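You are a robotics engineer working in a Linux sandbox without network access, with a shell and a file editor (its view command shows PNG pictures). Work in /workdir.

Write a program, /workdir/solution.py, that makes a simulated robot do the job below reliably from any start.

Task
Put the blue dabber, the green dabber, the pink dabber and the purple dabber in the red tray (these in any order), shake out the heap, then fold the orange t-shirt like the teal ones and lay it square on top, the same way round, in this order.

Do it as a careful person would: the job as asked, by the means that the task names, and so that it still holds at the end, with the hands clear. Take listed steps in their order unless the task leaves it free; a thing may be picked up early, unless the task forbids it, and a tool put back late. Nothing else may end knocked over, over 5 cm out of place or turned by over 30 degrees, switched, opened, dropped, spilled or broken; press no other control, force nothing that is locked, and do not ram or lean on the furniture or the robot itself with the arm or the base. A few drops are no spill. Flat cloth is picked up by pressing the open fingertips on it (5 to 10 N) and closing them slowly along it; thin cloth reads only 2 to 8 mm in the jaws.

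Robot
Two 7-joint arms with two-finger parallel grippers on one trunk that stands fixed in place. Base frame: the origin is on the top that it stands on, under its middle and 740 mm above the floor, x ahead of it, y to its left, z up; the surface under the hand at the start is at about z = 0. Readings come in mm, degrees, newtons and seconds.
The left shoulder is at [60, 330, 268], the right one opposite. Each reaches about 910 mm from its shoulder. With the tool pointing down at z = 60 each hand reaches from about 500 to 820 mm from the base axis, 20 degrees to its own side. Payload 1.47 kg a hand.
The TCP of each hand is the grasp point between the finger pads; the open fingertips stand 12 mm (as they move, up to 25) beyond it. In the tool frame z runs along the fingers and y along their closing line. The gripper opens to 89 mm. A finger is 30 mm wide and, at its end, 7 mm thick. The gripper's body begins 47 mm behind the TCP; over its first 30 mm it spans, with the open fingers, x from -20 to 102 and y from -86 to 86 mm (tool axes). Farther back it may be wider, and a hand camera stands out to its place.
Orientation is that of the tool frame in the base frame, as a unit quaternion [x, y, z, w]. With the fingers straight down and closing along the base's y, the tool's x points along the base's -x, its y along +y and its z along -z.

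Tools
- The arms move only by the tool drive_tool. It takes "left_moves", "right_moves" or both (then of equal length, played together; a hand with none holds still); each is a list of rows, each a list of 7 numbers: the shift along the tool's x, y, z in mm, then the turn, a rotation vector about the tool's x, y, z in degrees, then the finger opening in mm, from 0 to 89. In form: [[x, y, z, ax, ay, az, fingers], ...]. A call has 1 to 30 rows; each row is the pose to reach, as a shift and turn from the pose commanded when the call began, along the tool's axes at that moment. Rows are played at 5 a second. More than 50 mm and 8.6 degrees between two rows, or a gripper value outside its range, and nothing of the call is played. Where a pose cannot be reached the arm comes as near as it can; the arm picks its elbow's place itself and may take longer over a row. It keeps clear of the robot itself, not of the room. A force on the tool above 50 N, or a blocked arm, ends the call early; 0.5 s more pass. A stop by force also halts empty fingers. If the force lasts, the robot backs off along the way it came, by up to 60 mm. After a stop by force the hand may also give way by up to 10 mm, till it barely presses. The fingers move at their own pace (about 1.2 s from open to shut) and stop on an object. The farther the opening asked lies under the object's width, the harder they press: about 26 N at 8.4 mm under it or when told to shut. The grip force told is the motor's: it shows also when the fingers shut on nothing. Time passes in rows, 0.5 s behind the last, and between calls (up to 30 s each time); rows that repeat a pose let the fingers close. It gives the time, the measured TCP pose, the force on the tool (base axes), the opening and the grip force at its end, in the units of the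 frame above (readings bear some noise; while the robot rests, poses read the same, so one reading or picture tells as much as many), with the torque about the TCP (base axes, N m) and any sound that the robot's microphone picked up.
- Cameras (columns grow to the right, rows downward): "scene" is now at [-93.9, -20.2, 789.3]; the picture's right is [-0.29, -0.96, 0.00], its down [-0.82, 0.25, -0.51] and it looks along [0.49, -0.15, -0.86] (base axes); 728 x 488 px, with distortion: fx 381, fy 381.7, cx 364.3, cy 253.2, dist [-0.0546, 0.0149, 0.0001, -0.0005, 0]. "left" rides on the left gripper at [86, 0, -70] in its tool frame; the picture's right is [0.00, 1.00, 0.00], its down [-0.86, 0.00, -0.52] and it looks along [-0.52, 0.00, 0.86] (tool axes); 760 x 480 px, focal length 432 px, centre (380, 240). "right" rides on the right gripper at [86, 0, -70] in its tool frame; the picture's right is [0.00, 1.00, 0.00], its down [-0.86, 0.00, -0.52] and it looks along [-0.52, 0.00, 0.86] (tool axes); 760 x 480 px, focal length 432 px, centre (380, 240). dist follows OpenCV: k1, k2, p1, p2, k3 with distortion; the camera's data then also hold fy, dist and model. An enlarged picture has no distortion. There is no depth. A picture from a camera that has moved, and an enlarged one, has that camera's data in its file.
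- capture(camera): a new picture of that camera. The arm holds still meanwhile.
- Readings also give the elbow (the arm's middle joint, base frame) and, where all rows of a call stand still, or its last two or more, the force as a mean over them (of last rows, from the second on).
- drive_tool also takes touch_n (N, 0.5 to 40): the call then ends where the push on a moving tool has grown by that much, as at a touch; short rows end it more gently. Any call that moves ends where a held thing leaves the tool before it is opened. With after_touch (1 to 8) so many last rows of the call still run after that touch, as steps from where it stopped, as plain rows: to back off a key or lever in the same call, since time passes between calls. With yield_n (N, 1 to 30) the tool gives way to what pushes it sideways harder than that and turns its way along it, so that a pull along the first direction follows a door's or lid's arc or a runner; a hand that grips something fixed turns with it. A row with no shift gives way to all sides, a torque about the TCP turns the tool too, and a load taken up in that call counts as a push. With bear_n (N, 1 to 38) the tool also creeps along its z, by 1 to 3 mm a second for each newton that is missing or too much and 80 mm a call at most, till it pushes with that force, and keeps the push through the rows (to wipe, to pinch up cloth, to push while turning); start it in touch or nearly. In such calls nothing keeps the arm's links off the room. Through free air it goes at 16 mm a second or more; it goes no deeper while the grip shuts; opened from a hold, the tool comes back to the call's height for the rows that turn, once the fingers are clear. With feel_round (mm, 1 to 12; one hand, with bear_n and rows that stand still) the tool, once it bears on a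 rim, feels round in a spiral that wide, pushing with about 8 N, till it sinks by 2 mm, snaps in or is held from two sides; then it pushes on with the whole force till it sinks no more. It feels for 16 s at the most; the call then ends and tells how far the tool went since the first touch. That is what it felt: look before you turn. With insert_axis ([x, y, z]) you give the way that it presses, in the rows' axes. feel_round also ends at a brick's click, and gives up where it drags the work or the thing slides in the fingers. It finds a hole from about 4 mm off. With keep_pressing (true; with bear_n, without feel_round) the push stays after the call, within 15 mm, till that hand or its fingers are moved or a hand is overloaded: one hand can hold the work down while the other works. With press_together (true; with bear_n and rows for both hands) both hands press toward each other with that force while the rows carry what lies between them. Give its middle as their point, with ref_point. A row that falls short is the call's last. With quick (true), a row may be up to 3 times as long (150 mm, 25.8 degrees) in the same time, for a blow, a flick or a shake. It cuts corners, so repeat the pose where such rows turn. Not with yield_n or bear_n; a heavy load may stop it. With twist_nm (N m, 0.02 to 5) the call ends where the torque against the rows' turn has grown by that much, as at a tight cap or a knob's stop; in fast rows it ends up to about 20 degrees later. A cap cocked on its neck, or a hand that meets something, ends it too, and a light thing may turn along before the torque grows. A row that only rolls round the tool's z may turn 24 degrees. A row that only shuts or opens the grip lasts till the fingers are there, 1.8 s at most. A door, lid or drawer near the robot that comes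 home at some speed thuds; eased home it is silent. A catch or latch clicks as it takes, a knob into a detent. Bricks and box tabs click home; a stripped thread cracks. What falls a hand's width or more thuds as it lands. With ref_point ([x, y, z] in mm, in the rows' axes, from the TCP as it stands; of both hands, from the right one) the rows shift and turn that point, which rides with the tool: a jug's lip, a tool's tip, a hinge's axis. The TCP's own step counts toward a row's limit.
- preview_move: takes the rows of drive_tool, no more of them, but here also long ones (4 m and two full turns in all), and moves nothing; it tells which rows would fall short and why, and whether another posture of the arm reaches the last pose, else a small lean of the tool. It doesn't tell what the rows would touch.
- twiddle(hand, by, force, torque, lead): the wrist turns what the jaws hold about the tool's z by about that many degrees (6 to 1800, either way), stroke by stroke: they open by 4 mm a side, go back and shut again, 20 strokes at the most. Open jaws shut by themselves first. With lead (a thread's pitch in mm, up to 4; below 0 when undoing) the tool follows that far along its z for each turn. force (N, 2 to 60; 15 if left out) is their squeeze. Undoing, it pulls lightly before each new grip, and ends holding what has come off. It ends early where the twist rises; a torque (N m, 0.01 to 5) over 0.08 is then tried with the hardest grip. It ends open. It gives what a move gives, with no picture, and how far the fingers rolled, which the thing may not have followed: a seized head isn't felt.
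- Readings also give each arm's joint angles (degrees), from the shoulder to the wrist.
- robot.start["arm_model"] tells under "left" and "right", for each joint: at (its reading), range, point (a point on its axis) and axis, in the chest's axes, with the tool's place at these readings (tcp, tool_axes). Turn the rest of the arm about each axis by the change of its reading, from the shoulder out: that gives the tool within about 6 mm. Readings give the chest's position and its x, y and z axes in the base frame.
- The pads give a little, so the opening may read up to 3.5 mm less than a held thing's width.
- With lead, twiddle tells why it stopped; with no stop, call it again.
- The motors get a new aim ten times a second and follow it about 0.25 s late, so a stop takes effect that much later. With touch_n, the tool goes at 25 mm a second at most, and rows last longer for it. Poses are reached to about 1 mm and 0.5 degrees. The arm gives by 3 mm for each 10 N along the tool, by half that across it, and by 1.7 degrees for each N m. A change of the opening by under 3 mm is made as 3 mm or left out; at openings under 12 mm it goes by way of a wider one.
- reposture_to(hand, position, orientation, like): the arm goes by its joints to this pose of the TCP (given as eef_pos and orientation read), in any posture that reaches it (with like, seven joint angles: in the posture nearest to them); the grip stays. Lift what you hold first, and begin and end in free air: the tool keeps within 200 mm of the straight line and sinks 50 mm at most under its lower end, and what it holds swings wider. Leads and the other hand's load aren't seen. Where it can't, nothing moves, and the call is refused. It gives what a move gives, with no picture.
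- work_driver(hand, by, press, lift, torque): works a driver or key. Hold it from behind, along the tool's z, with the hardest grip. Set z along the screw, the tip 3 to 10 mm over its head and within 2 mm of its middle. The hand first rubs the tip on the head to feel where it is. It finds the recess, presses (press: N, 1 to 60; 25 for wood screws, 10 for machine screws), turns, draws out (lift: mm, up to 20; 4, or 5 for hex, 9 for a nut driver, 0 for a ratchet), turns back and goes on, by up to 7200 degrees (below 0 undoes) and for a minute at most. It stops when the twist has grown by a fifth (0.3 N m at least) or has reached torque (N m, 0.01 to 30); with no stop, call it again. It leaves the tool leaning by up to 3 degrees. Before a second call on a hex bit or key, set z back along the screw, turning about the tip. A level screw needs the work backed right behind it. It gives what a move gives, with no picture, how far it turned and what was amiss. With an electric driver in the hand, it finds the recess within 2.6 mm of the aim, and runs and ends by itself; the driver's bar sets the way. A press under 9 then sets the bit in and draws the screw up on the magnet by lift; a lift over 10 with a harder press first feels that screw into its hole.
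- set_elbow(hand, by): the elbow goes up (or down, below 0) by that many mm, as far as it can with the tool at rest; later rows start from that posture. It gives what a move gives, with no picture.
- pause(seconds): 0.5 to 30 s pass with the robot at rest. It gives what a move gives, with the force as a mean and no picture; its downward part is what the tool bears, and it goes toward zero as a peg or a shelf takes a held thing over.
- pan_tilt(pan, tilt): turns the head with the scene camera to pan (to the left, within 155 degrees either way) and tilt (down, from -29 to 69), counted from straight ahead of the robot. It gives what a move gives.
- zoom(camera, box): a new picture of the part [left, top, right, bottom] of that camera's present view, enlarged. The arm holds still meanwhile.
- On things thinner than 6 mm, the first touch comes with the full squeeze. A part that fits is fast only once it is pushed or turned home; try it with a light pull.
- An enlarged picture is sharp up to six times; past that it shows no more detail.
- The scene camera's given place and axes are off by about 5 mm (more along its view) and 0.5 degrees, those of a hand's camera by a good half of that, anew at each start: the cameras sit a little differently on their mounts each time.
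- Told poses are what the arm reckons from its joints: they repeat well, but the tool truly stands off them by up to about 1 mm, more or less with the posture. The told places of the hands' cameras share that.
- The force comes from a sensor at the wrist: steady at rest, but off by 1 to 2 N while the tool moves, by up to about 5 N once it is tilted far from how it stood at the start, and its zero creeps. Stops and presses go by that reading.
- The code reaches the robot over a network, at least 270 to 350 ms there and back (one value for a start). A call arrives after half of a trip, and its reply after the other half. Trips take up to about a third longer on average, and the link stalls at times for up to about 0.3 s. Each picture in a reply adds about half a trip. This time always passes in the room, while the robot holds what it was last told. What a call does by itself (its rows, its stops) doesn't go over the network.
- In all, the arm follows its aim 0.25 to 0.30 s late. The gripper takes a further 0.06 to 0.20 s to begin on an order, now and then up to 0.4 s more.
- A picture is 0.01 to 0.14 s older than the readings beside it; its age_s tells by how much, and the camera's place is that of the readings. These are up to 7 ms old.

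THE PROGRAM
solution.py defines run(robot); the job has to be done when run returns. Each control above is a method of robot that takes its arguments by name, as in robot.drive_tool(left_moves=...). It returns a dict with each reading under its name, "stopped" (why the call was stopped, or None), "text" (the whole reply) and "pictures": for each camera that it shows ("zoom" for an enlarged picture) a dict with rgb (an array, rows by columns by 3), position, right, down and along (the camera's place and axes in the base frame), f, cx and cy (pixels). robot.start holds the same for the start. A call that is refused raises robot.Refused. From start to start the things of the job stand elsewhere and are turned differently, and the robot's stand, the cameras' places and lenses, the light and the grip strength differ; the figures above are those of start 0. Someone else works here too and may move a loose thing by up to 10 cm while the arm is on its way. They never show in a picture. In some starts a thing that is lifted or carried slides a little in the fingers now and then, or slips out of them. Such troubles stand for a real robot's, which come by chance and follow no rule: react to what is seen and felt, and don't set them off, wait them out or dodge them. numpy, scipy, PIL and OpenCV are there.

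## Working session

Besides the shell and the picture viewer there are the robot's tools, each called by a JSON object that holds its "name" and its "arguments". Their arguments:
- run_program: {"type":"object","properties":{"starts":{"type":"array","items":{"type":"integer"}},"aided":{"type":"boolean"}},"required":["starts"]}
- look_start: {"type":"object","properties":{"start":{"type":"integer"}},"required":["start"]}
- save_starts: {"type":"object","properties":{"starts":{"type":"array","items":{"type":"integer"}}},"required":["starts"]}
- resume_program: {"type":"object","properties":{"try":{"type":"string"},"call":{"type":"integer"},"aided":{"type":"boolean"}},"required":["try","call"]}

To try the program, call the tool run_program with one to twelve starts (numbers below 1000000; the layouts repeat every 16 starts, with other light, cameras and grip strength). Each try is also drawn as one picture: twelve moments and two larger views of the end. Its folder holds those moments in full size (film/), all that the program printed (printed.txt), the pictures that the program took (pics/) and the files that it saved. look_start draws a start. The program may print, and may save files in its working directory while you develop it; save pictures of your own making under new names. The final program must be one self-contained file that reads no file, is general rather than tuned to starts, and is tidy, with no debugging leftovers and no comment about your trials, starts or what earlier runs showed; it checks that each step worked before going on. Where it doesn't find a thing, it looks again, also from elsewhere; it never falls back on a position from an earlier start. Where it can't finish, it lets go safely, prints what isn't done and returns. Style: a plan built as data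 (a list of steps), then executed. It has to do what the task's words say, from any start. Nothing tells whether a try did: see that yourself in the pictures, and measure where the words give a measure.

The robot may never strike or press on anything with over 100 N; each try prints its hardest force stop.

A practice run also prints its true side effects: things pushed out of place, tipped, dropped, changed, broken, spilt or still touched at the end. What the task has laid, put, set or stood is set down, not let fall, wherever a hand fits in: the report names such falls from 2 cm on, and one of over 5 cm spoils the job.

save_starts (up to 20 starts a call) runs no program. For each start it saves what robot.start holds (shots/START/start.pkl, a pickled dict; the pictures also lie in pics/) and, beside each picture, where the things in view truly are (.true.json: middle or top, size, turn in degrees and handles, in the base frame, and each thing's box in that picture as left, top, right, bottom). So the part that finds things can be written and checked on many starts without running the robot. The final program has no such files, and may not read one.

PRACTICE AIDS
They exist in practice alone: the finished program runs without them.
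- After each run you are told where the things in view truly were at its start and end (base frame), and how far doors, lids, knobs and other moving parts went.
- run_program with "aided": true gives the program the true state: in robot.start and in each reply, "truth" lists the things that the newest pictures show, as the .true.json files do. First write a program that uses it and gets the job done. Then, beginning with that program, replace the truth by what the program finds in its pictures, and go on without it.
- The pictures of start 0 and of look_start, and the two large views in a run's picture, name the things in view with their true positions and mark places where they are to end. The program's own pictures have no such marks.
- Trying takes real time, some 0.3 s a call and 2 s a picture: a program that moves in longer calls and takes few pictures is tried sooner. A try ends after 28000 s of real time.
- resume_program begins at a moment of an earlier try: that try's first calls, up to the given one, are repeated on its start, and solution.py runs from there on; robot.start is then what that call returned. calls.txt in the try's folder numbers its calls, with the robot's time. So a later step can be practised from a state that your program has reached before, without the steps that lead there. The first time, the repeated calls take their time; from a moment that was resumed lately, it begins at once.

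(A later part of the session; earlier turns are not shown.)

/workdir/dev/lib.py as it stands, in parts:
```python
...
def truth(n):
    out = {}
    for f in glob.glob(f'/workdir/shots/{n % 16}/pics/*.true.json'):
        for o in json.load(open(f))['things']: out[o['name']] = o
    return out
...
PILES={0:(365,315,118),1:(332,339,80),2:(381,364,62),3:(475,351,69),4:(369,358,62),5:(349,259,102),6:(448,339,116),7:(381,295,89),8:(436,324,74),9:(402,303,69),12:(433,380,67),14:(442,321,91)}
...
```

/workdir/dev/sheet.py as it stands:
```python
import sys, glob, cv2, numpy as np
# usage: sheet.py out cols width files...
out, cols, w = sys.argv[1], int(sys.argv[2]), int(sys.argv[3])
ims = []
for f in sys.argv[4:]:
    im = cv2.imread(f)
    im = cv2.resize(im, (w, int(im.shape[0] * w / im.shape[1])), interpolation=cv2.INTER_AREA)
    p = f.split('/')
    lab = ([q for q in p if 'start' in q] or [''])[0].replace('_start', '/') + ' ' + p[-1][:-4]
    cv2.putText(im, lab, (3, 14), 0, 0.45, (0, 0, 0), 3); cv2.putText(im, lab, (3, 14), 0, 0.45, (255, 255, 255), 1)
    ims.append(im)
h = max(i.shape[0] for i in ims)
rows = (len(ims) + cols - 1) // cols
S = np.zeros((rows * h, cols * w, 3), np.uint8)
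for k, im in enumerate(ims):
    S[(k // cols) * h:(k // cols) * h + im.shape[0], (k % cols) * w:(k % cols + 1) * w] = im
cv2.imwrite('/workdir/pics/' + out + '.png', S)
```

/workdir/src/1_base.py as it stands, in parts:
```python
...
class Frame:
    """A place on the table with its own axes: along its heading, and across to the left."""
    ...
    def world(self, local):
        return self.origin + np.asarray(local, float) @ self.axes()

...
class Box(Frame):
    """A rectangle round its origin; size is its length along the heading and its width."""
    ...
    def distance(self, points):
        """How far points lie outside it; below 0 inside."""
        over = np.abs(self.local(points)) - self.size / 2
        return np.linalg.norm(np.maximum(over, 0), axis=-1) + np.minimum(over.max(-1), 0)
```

{"name": "run_program", "arguments": {"starts": [3,5,16,22,39,46], "aided": true}}

```text
start 3: the program ran to its end; ended at 118 s after 62 calls; force stops 0; side effects: none; picture: runs/015_start3/film.png
truly, at the start (base frame, mm): dabber middle [572.0, -489.0, 31.0], turned -117.0 degrees; red tray top [303.0, -338.0, 4.0], turned 107.0 degrees; dabber middle [608.0, -417.0, 31.0], turned -117.0 degrees; dabber middle [508.0, -457.0, 31.0], turned -117.0 degrees; dabber middle [544.0, -385.0, 31.0], turned -117.0 degrees; orange t-shirt middle [405.0, -37.0, 33.0], its own corners (two of the hem, then the upper outer ends) [[331.0, -35.0, 2.0], [395.0, -30.0, 2.0], [446.0, -134.0, 1.0], [348.0, 41.0, 1.0]], the middle of its top edge [494.0, -54.0, 2.0], 20% lying open; red tray middle [303.0, -338.0, 15.0], turned 107.0 degrees; white palette middle [558.0, -437.0, 5.0], turned 63.0 degrees; grey shirt tray middle [220.0, -600.0, 43.0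], turned 88.0 degrees
truly, at the end (base frame, mm): dabber middle [572.0, -489.0, 31.0], turned -117.0 degrees; red tray top [303.0, -338.0, 4.0], turned 107.0 degrees; dabber middle [608.0, -417.0, 31.0], turned -117.0 degrees; dabber middle [508.0, -457.0, 31.0], turned -117.0 degrees; dabber middle [544.0, -385.0, 31.0], turned -117.0 degrees; orange t-shirt middle [328.0, 12.0, 10.0], its own corners (two of the hem, then the upper outer ends) [[165.0, -105.0, 19.0], [441.0, -166.0, 28.0], [496.0, 117.0, 11.0], [202.0, 159.0, 20.0]], the middle of its top edge [330.0, 73.0, 2.0], 64% lying open; folded teal t-shirt middle [475.0, 351.0, 31.0], turned 69.0 degrees; folded teal t-shirt middle [466.0, 348.0, 10.0], turned 66.0 degrees; red tray middle [303.0, -338.0, 15.0], turned 107.0 degrees; white palette middle [558.0, -437.0, 5.0], turned 63.0 degrees; grey shirt tray middle [220.0, -600.0, 43.0], turned 88.0 degrees
shake out the heap and lay the shirt flat: the shirt does not come to lie flat
Not done: shake out the heap and lay the shirt flat; fold in the left side; fold in the right side; fold the shirt in half; lay it on the teal pile; see that it lies square on the pile

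start 5: the program ran to its end; ended at 121 s after 62 calls; force stops 0; side effects: none; picture: runs/015_start5/film.png
truly, at the start (base frame, mm): dabber middle [403.0, -346.0, 31.0], turned 157.0 degrees; red tray top [249.0, -317.0, 4.0], turned 88.0 degrees; dabber middle [477.0, -377.0, 31.0], turned 157.0 degrees; dabber middle [431.0, -279.0, 31.0], turned 157.0 degrees; dabber middle [505.0, -311.0, 31.0], turned 157.0 degrees; orange t-shirt middle [295.0, -53.0, 33.0], its own corners (two of the hem, then the upper outer ends) [[369.0, -55.0, 2.0], [305.0, -60.0, 2.0], [254.0, 44.0, 1.0], [352.0, -131.0, 1.0]], the middle of its top edge [206.0, -36.0, 2.0], 20% lying open; white palette middle [454.0, -328.0, 5.0], turned -23.0 degrees; red tray middle [249.0, -317.0, 15.0], turned 88.0 degrees
truly, at the end (base frame, mm): dabber middle [403.0, -346.0, 31.0], turned 157.0 degrees; red tray top [249.0, -317.0, 4.0], turned 88.0 degrees; dabber middle [477.0, -377.0, 31.0], turned 157.0 degrees; dabber middle [431.0, -279.0, 31.0], turned 157.0 degrees; dabber middle [505.0, -311.0, 31.0], turned 157.0 degrees; orange t-shirt middle [268.0, -42.0, 6.0], its own corners (two of the hem, then the upper outer ends) [[57.0, -136.0, 35.0], [106.0, 136.0, 20.0], [412.0, 151.0, 10.0], [344.0, -244.0, 15.0]], the middle of its top edge [462.0, -83.0, 2.0], 84% lying open; white palette middle [454.0, -328.0, 5.0], turned -23.0 degrees; folded teal t-shirt middle [349.0, 259.0, 31.0], turned 102.0 degrees; folded teal t-shirt middle [338.0, 247.0, 10.0], turned 100.0 degrees; red tray middle [249.0, -317.0, 15.0], turned 88.0 degrees
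shake out the heap and lay the shirt flat: the shirt does not come to lie flat
Not done: shake out the heap and lay the shirt flat; fold in the left side; fold in the right side; fold the shirt in half; lay it on the teal pile; see that it lies square on the pile

start 16: the program ran to its end; ended at 116 s after 62 calls; force stops 0; side effects: none; picture: runs/015_start16/film.png
truly, at the start (base frame, mm): dabber middle [461.0, -480.0, 31.0], turned -93.0 degrees; red tray top [264.0, -322.0, 4.0], turned 93.0 degrees; dabber middle [465.0, -400.0, 31.0], turned -93.0 degrees; dabber middle [389.0, -476.0, 31.0], turned -93.0 degrees; dabber middle [393.0, -396.0, 31.0], turned -93.0 degrees; orange t-shirt middle [305.0, -37.0, 33.0], its own corners (two of the hem, then the upper outer ends) [[231.0, -35.0, 2.0], [295.0, -30.0, 2.0], [346.0, -134.0, 1.0], [248.0, 41.0, 1.0]], the middle of its top edge [394.0, -54.0, 2.0], 20% lying open; white palette middle [427.0, -438.0, 5.0], turned 87.0 degrees; red tray middle [264.0, -322.0, 15.0], turned 93.0 degrees; grey shirt tray middle [98.0, -604.0, 43.0], turned 88.0 degrees; folded teal t-shirt middle [365.0, 316.0, 31.0], turned 118.0 degrees; folded teal t-shirt middle [359.0, 311.0, 10.0], turned 116.0 degrees
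truly, at the end (base frame, mm): dabber middle [461.0, -480.0, 31.0], turned -93.0 degrees; red tray top [264.0, -322.0, 4.0], turned 93.0 degrees; dabber middle [465.0, -400.0, 31.0], turned -93.0 degrees; dabber middle [389.0, -476.0, 31.0], turned -93.0 degrees; dabber middle [393.0, -396.0, 31.0], turned -93.0 degrees; orange t-shirt middle [332.0, -75.0, 12.0], its own corners (two of the hem, then the upper outer ends) [[441.0, 116.0, 5.0], [180.0, 120.0, 8.0], [179.0, -174.0, 1.0], [487.0, -167.0, 1.0]], the middle of its top edge [324.0, -84.0, 2.0], 66% lying open; folded teal t-shirt middle [365.0, 316.0, 31.0], turned 118.0 degrees; white palette middle [427.0, -438.0, 5.0], turned 87.0 degrees; folded teal t-shirt middle [359.0, 311.0, 10.0], turned 116.0 degrees; red tray middle [264.0, -322.0, 15.0], turned 93.0 degrees
shake out the heap and lay the shirt flat: the shirt does not come to lie flat
Not done: shake out the heap and lay the shirt flat; fold in the left side; fold in the right side; fold the shirt in half; lay it on the teal pile; see that it lies square on the pile

start 22: the program ran to its end; ended at 198 s after 98 calls; force stops 0; side effects: none; picture: runs/015_start22/film.png
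truly, at the start (base frame, mm): dabber middle [543.0, -245.0, 31.0], turned 59.0 degrees; red tray top [314.0, -367.0, 4.0], turned 97.0 degrees; dabber middle [503.0, -314.0, 31.0], turned 59.0 degrees; dabber middle [605.0, -282.0, 31.0], turned 59.0 degrees; dabber middle [564.0, -351.0, 31.0], turned 59.0 degrees; orange t-shirt middle [395.0, -53.0, 33.0], its own corners (two of the hem, then the upper outer ends) [[469.0, -55.0, 2.0], [405.0, -60.0, 2.0], [354.0, 44.0, 1.0], [452.0, -131.0, 1.0]], the middle of its top edge [306.0, -36.0, 2.0], 20% lying open; red tray middle [314.0, -367.0, 15.0], turned 97.0 degrees; grey shirt tray middle [206.0, -610.0, 43.0], turned 89.0 degrees
truly, at the end (base frame, mm): dabber middle [543.0, -245.0, 31.0], turned 59.0 degrees; red tray top [314.0, -367.0, 4.0], turned 97.0 degrees; dabber middle [503.0, -314.0, 31.0], turned 59.0 degrees; dabber middle [605.0, -282.0, 31.0], turned 59.0 degrees; dabber middle [564.0, -351.0, 31.0], turned 59.0 degrees; orange t-shirt middle [362.0, -8.0, 8.0], its own corners (two of the hem, then the upper outer ends) [[142.0, -37.0, 18.0], [146.0, 12.0, 16.0], [449.0, -45.0, 9.0], [465.0, 13.0, 26.0]], the middle of its top edge [558.0, -7.0, 2.0], 53% lying open; folded teal t-shirt middle [448.0, 340.0, 31.0], turned 116.0 degrees; folded teal t-shirt middle [441.0, 334.0, 10.0], turned 113.0 degrees; red tray middle [314.0, -367.0, 15.0], turned 97.0 degrees; white palette middle [554.0, -298.0, 5.0], turned -121.0 degrees; grey shirt tray middle [206.0, -610.0, 43.0], turned 89.0 degrees
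fold the shirt in half: the fingers do not hold the cloth
Not done: fold the shirt in half; lay it on the teal pile; see that it lies square on the pile

start 39: the program ran to its end; ended at 92 s after 49 calls; force stops 0; side effects: none; picture: runs/015_start39/film.png
truly, at the start (base frame, mm): dabber middle [543.0, -319.0, 31.0], turned -74.0 degrees; red tray top [259.0, -260.0, 4.0], turned 62.0 degrees; dabber middle [521.0, -242.0, 31.0], turned -74.0 degrees; dabber middle [474.0, -339.0, 31.0], turned -74.0 degrees; dabber middle [452.0, -262.0, 31.0], turned -74.0 degrees; orange t-shirt middle [355.0, 13.0, 33.0], its own corners (two of the hem, then the upper outer ends) [[281.0, 15.0, 2.0], [345.0, 20.0, 2.0], [396.0, -84.0, 1.0], [298.0, 91.0, 1.0]], the middle of its top edge [444.0, -4.0, 2.0], 20% lying open; white palette middle [497.0, -290.0, 5.0], turned 106.0 degrees; red tray middle [259.0, -260.0, 15.0], turned 62.0 degrees; grey shirt tray middle [127.0, -553.0, 43.0], turned 89.0 degrees; folded teal t-shirt middle [381.0, 295.0, 31.0], turned 89.0 degrees; folded teal t-shirt middle [371.0, 294.0, 10.0], turned 86.0 degrees
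truly, at the end (base frame, mm): dabber middle [543.0, -319.0, 31.0], turned -74.0 degrees; red tray top [259.0, -260.0, 4.0], turned 62.0 degrees; dabber middle [521.0, -242.0, 31.0], turned -74.0 degrees; dabber middle [474.0, -339.0, 31.0], turned -74.0 degrees; dabber middle [452.0, -262.0, 31.0], turned -74.0 degrees; orange t-shirt middle [251.0, 25.0, 10.0], its own corners (two of the hem, then the upper outer ends) [[387.0, 197.0, 6.0], [454.0, -88.0, 11.0], [172.0, -201.0, 7.0], [164.0, 179.0, 19.0]], the middle of its top edge [285.0, 10.0, 8.0], 58% lying open; folded teal t-shirt middle [379.0, 304.0, 31.0], turned 89.0 degrees; folded teal t-shirt middle [371.0, 295.0, 10.0], turned 86.0 degrees; white palette middle [497.0, -290.0, 5.0], turned 106.0 degrees; red tray middle [259.0, -260.0, 15.0], turned 62.0 degrees; grey shirt tray middle [127.0, -553.0, 43.0], turned 89.0 degrees
shake out the heap and lay the shirt flat: the fingers met something above the cloth
Not done: shake out the heap and lay the shirt flat; fold in the left side; fold in the right side; fold the shirt in half; lay it on the teal pile; see that it lies square on the pile

start 46: the program ran to its end; ended at 138 s after 71 calls; force stops 0; side effects: none; picture: runs/015_start46/film.png
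truly, at the start (base frame, mm): dabber middle [542.0, -356.0, 31.0], turned 69.0 degrees; red tray top [299.0, -248.0, 4.0], turned 88.0 degrees; dabber middle [513.0, -431.0, 31.0], turned 69.0 degrees; dabber middle [609.0, -382.0, 31.0], turned 69.0 degrees; dabber middle [581.0, -457.0, 31.0], turned 69.0 degrees; orange t-shirt middle [395.0, -3.0, 33.0], its own corners (two of the hem, then the upper outer ends) [[469.0, -5.0, 2.0], [405.0, -10.0, 2.0], [354.0, 94.0, 1.0], [452.0, -81.0, 1.0]], the middle of its top edge [306.0, 14.0, 2.0], 20% lying open; red tray middle [299.0, -248.0, 15.0], turned 88.0 degrees; grey shirt tray middle [189.0, -550.0, 43.0], turned 90.0 degrees; white palette middle [561.0, -406.0, 5.0], turned -111.0 degrees
truly, at the end (base frame, mm): dabber middle [542.0, -356.0, 31.0], turned 69.0 degrees; red tray top [294.0, -247.0, 4.0], turned 91.0 degrees; dabber middle [513.0, -431.0, 31.0], turned 69.0 degrees; dabber middle [609.0, -382.0, 31.0], turned 69.0 degrees; dabber middle [581.0, -457.0, 31.0], turned 69.0 degrees; orange t-shirt middle [328.0, -4.0, 4.0], its own corners (two of the hem, then the upper outer ends) [[94.0, -141.0, 10.0], [121.0, 151.0, 20.0], [457.0, 216.0, 12.0], [413.0, -224.0, 9.0]], the middle of its top edge [527.0, -17.0, 2.0], 93% lying open; folded teal t-shirt middle [442.0, 322.0, 31.0], turned 91.0 degrees; folded teal t-shirt middle [432.0, 318.0, 10.0], turned 88.0 degrees; white palette middle [561.0, -406.0, 5.0], turned -111.0 degrees; red tray middle [294.0, -247.0, 15.0], turned 91.0 degrees; grey shirt tray middle [189.0, -550.0, 43.0], turned 90.0 degrees
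fold in the left side: the fingers met something above the cloth
Not done: fold in the left side; fold in the right side; fold the shirt in half; lay it on the teal pile; see that it lies square on the pile
```

```bash
cd /workdir; cat > dev/lg.sh <<'E'
#!/bin/bash
# lg.sh run pattern : compact log lines
for d in /workdir/runs/$1_start*; do echo "== ${d##*/}: $(grep -E "^    ($2)" $d/log.txt | sed 's/np.float64//g; s/Frame(origin=array//; s/Box(origin=array//; s/\(\.[0-9]\)[0-9]*/\1/g; s/^ *//' | cut -c1-${3:-200} | tr '\n' ';')"; done
E
chmod +x dev/lg.sh; dev/lg.sh 015 "print|span|heading|flat"; python3 dev/sheet.py a 6 320 $(ls runs/015_start*/d*.png | grep -v d02_)
```

```text
== 015_start16: span 427.0;print 0;heading 19.7;span 266.4;print 0;
== 015_start22: span 420.4;print 0;heading 9.3;span 314.6;print 559;flat? ([133. ,  -6.2]), heading=(-1.2)) hem [60.8, 59.1] widths [319.1 320.1 320.1 321.1 321.1 321.1 320.1 319.1 318.1 318.1] top [416.3 432.3 431.1 441.9 417.9] False;
== 015_start3: span 423.8;print 0;heading 23.8;span 291.0;print 0;
== 015_start39: span 422.4;print 0;heading 14.3;
== 015_start46: span 427.8;print 0;heading -3.5;span 292.1;print 801;flat? ([97. ,  5.8]), heading=(-2.0)) hem [65.6, 53.3] widths [310.2 309.2 310.3 310.2 312.2 312.2 313.1 313.3 313.3 312.2] top [405.  437.2 429.3 433.4 414.6] False;
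== 015_start5: span 434.4;print 0;heading -2.7;span 284.0;print 91;flat? ([65.7,  3.2]), heading=(-13.4)) hem [60.0, 59.2] widths [298.7 299.7 301.6 303.6 304.6 305.6 307.1 308.1 308.7 341.8] top [367.6 395.8 402.5 414.4 391.7] False;
```

View /workdir/pics/a.png

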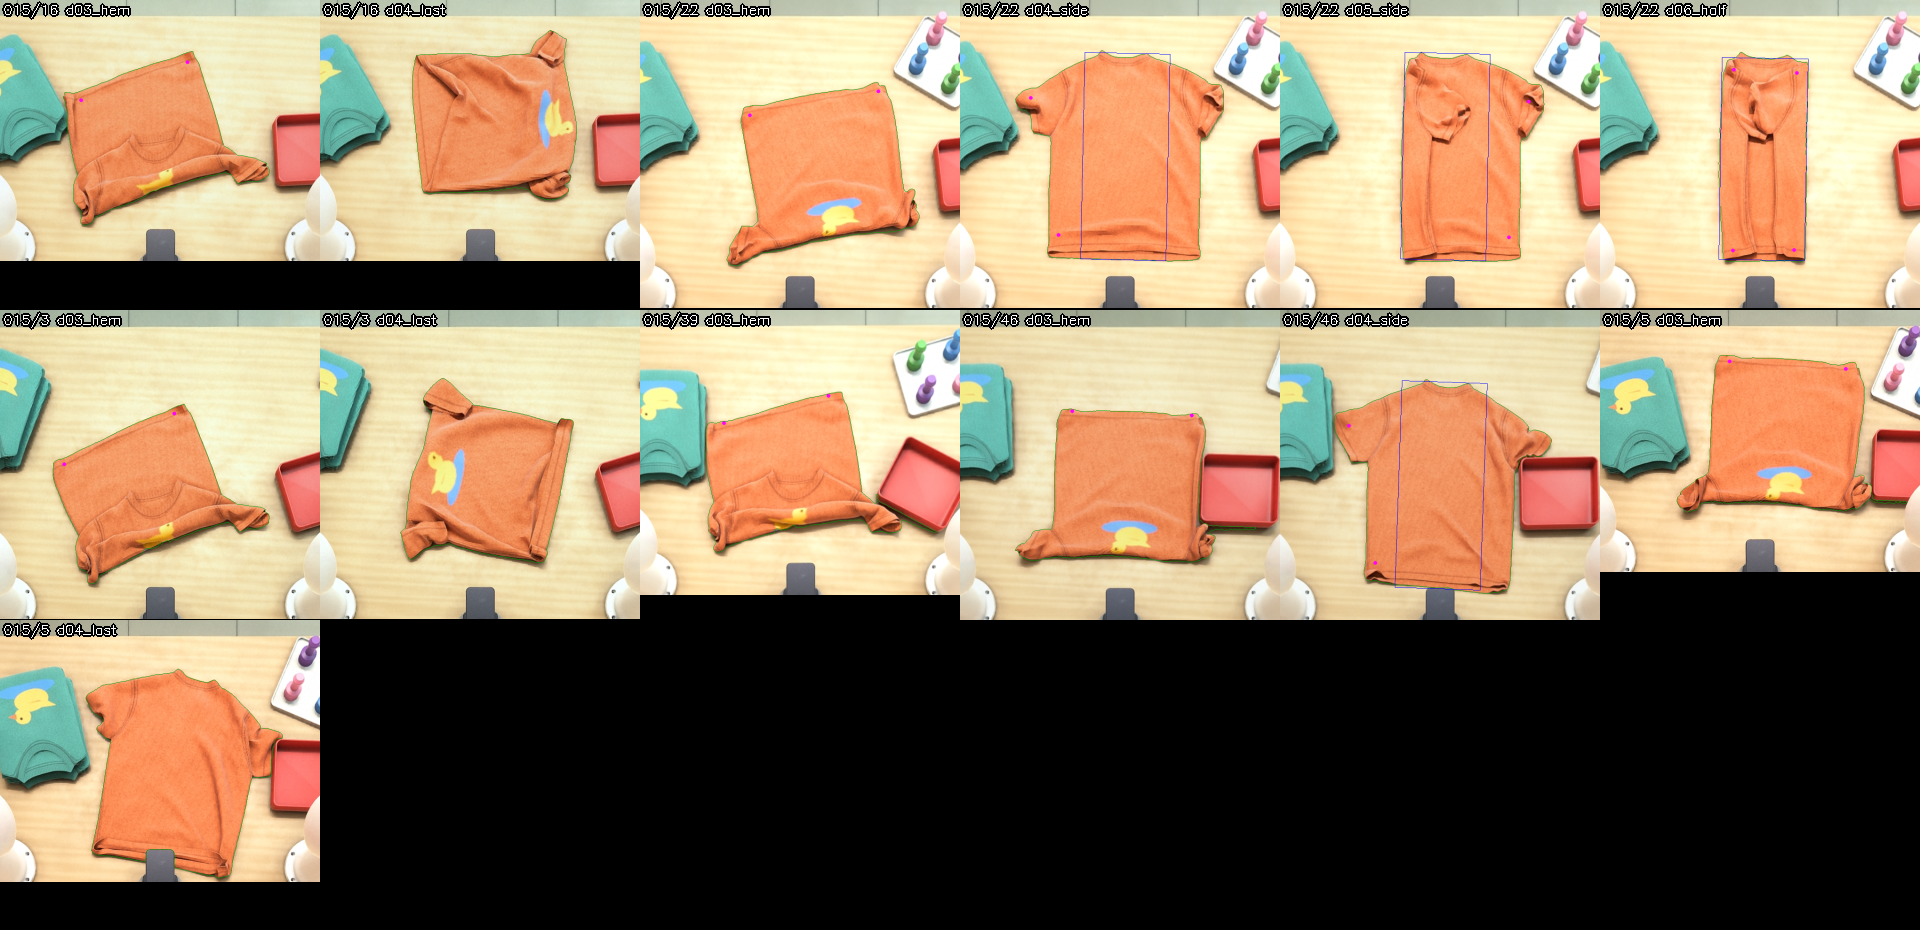

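```bash
cd /workdir; grep -B4 SETBACK runs/015_start22/log.txt runs/015_start46/log.txt runs/015_start39/log.txt -h | cut -c1-170; cat > /tmp/c.py <<'E'
exec(open('/workdir/dev/lib.py').read())
FE={0:550,1:550,2:550,3:650,4:600,5:550,6:650,7:600,8:600,9:600,12:600,14:650}
for n in range(16):
    T=truth(n)
    fe=round((T['orange t-shirt']['centre'][0]+250)/50)*50
    if n in PILES: x,y,h=PILES[n]
    elif 'folded teal t-shirt' in T: o=T['folded teal t-shirt']; x,y=o['centre'][:2]; h=o['yaw']
    else: print(n,'no pile'); continue
    pile=Box(np.array([x,y]),h-90,np.array([235,195]))
    B=[Box(np.array(T[k]['centre'][:2]),T[k]['yaw'],np.array([160,140])) for k in ('red tray','white palette') if k in T and 'centre' in T[k]]
    best=[]
    for hd in range(-24,25,3):
      for x0 in range(85,230,10):
        ys=np.arange(-120,121,4); O=np.stack([ys*0+x0,ys],-1).astype(float)
        F=Frame(np.zeros(2),hd)
        def cl(p): 
            P=O[:,None]+F.world(p); return np.min([b.distance(P) for b in [pile]+B],0)
        if (x0+F.world([[440,55],[440,-55],[410,130],[410,-130]])[:,0]).max()>fe-8 or (x0+F.world([[0,150],[0,-150]])[:,0]).min()<55: continue
        sl=np.minimum(cl([[335,225],[275,200]]).min(1),cl([[335,-225],[275,-200]]).min(1))
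        body=cl([[a,s*160] for a in (50,120,190,260) for s in (1,-1)]).min(1)
        k=np.argmax(np.minimum(sl,body)); best.append((round(min(sl[k],body[k])),round(sl[k]),round(body[k]),hd,x0,ys[k]))
    print(n,fe,len(B),max(best),max(b for b in best if abs(b[3])<=9))
E
python3 /tmp/c.py
```

```text
    fresh 0
#92 drive pinch t=181/559 |l [557,55,86] w40.0 F[0,0,0] e[222,241] j0,118 |r [550,-79,86] w39.6 F[0,0,0] e[213,-252] j0,118 
#93 drive pinch t=184/568 |l [557,55,31] w40.0 F[0,0,0] e[241,230] j0,118 |r [550,-78,32] w39.6 F[0,0,0] e[234,-240] j-0,118 
#94 drive pinch t=187/588 |l [541,55,28] w3.6 F[-1,0,7] e[233,232] j0,118 |r [535,-78,29] w0.3 F[1,0,5] e[227,-242] j0,119 
    SETBACK the fingers do not hold the cloth
--
#64 repos pinch t=123/407 |r [444,214,144] w21.8 F[0,0,0] e[200,-132] j0,57 
    fresh 0
#66 drive pinch t=126/411 |l [155,152,85] w39.6 F[0,0,0] e[2,422] j3,58 |r [444,214,85] w40.0 F[0,0,0] e[206,-124] j0,57 
#67 drive pinch t=129/417 |l [154,155,51] w39.6 F[0,0,0] e[6,414] j3,58 |r [445,217,61] w40.0 F[-1,0,3] e[209,-121] j1,56  touch
    SETBACK the fingers met something above the cloth
--
#42 repos pinch t=78/264 |r [458,-81,146] w21.6 F[-1,0,0] e[132,-290] j8,18 
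    fresh 0
#44 drive pinch t=81/268 |l [390,181,88] w39.6 F[0,0,0] e[79,321] j1,39 |r [458,-80,89] w39.6 F[0,0,0] e[159,-277] j8,19 
#45 drive pinch t=84/271 |l [390,180,58] w39.6 F[0,-1,1] e[104,310] j1,39 |r [459,-80,55] w39.6 F[0,0,0] e[177,-269] j8,20  touch
    SETBACK the fingers met something above the cloth
0 550 2 (40, 40, 41, 0, 95, np.int64(-40)) (40, 40, 41, 0, 95, np.int64(-40))
1 550 2 (36, 36, 69, -12, 95, np.int64(52)) (34, 34, 78, -9, 95, np.int64(36))
2 550 2 (39, 39, 48, -12, 95, np.int64(48)) (33, 33, 33, -9, 95, np.int64(28))
3 650 2 (62, 62, 70, -15, 195, np.int64(32)) (58, 58, 62, 9, 95, np.int64(-60))
4 600 2 (24, 24, 35, -12, 145, np.int64(80)) (20, 20, 39, -9, 145, np.int64(60))
5 550 2 (6, 7, 6, -12, 95, np.int64(20)) (5, 5, 16, -9, 85, np.int64(4))
6 650 2 (55, 56, 55, -12, 145, np.int64(32)) (51, 51, 70, -9, 135, np.int64(12))
7 600 2 (10, 10, 16, -15, 135, np.int64(60)) (2, 2, 14, -9, 115, np.int64(24))
8 600 2 (45, 45, 53, -24, 155, np.int64(88)) (26, 27, 26, -9, 85, np.int64(20))
9 600 2 (26, 26, 67, -12, 135, np.int64(16)) (25, 25, 66, -9, 145, np.int64(0))
10 600 2 (49, 49, 49, -12, 145, np.int64(36)) (46, 46, 60, -9, 145, np.int64(16))
11 no pile
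12 600 2 (53, 53, 66, 9, 85, np.int64(-36)) (53, 53, 66, 9, 85, np.int64(-36))
13 600 2 (42, 46, 42, 24, 125, np.int64(120)) (35, 35, 38, -9, 105, np.int64(0))
14 650 2 (30, 31, 30, -15, 195, np.int64(68)) (18, 20, 18, -9, 195, np.int64(36))
15 650 2 (44, 60, 44, 24, 125, np.int64(120)) (9, 14, 9, 9, 85, np.int64(120))
```

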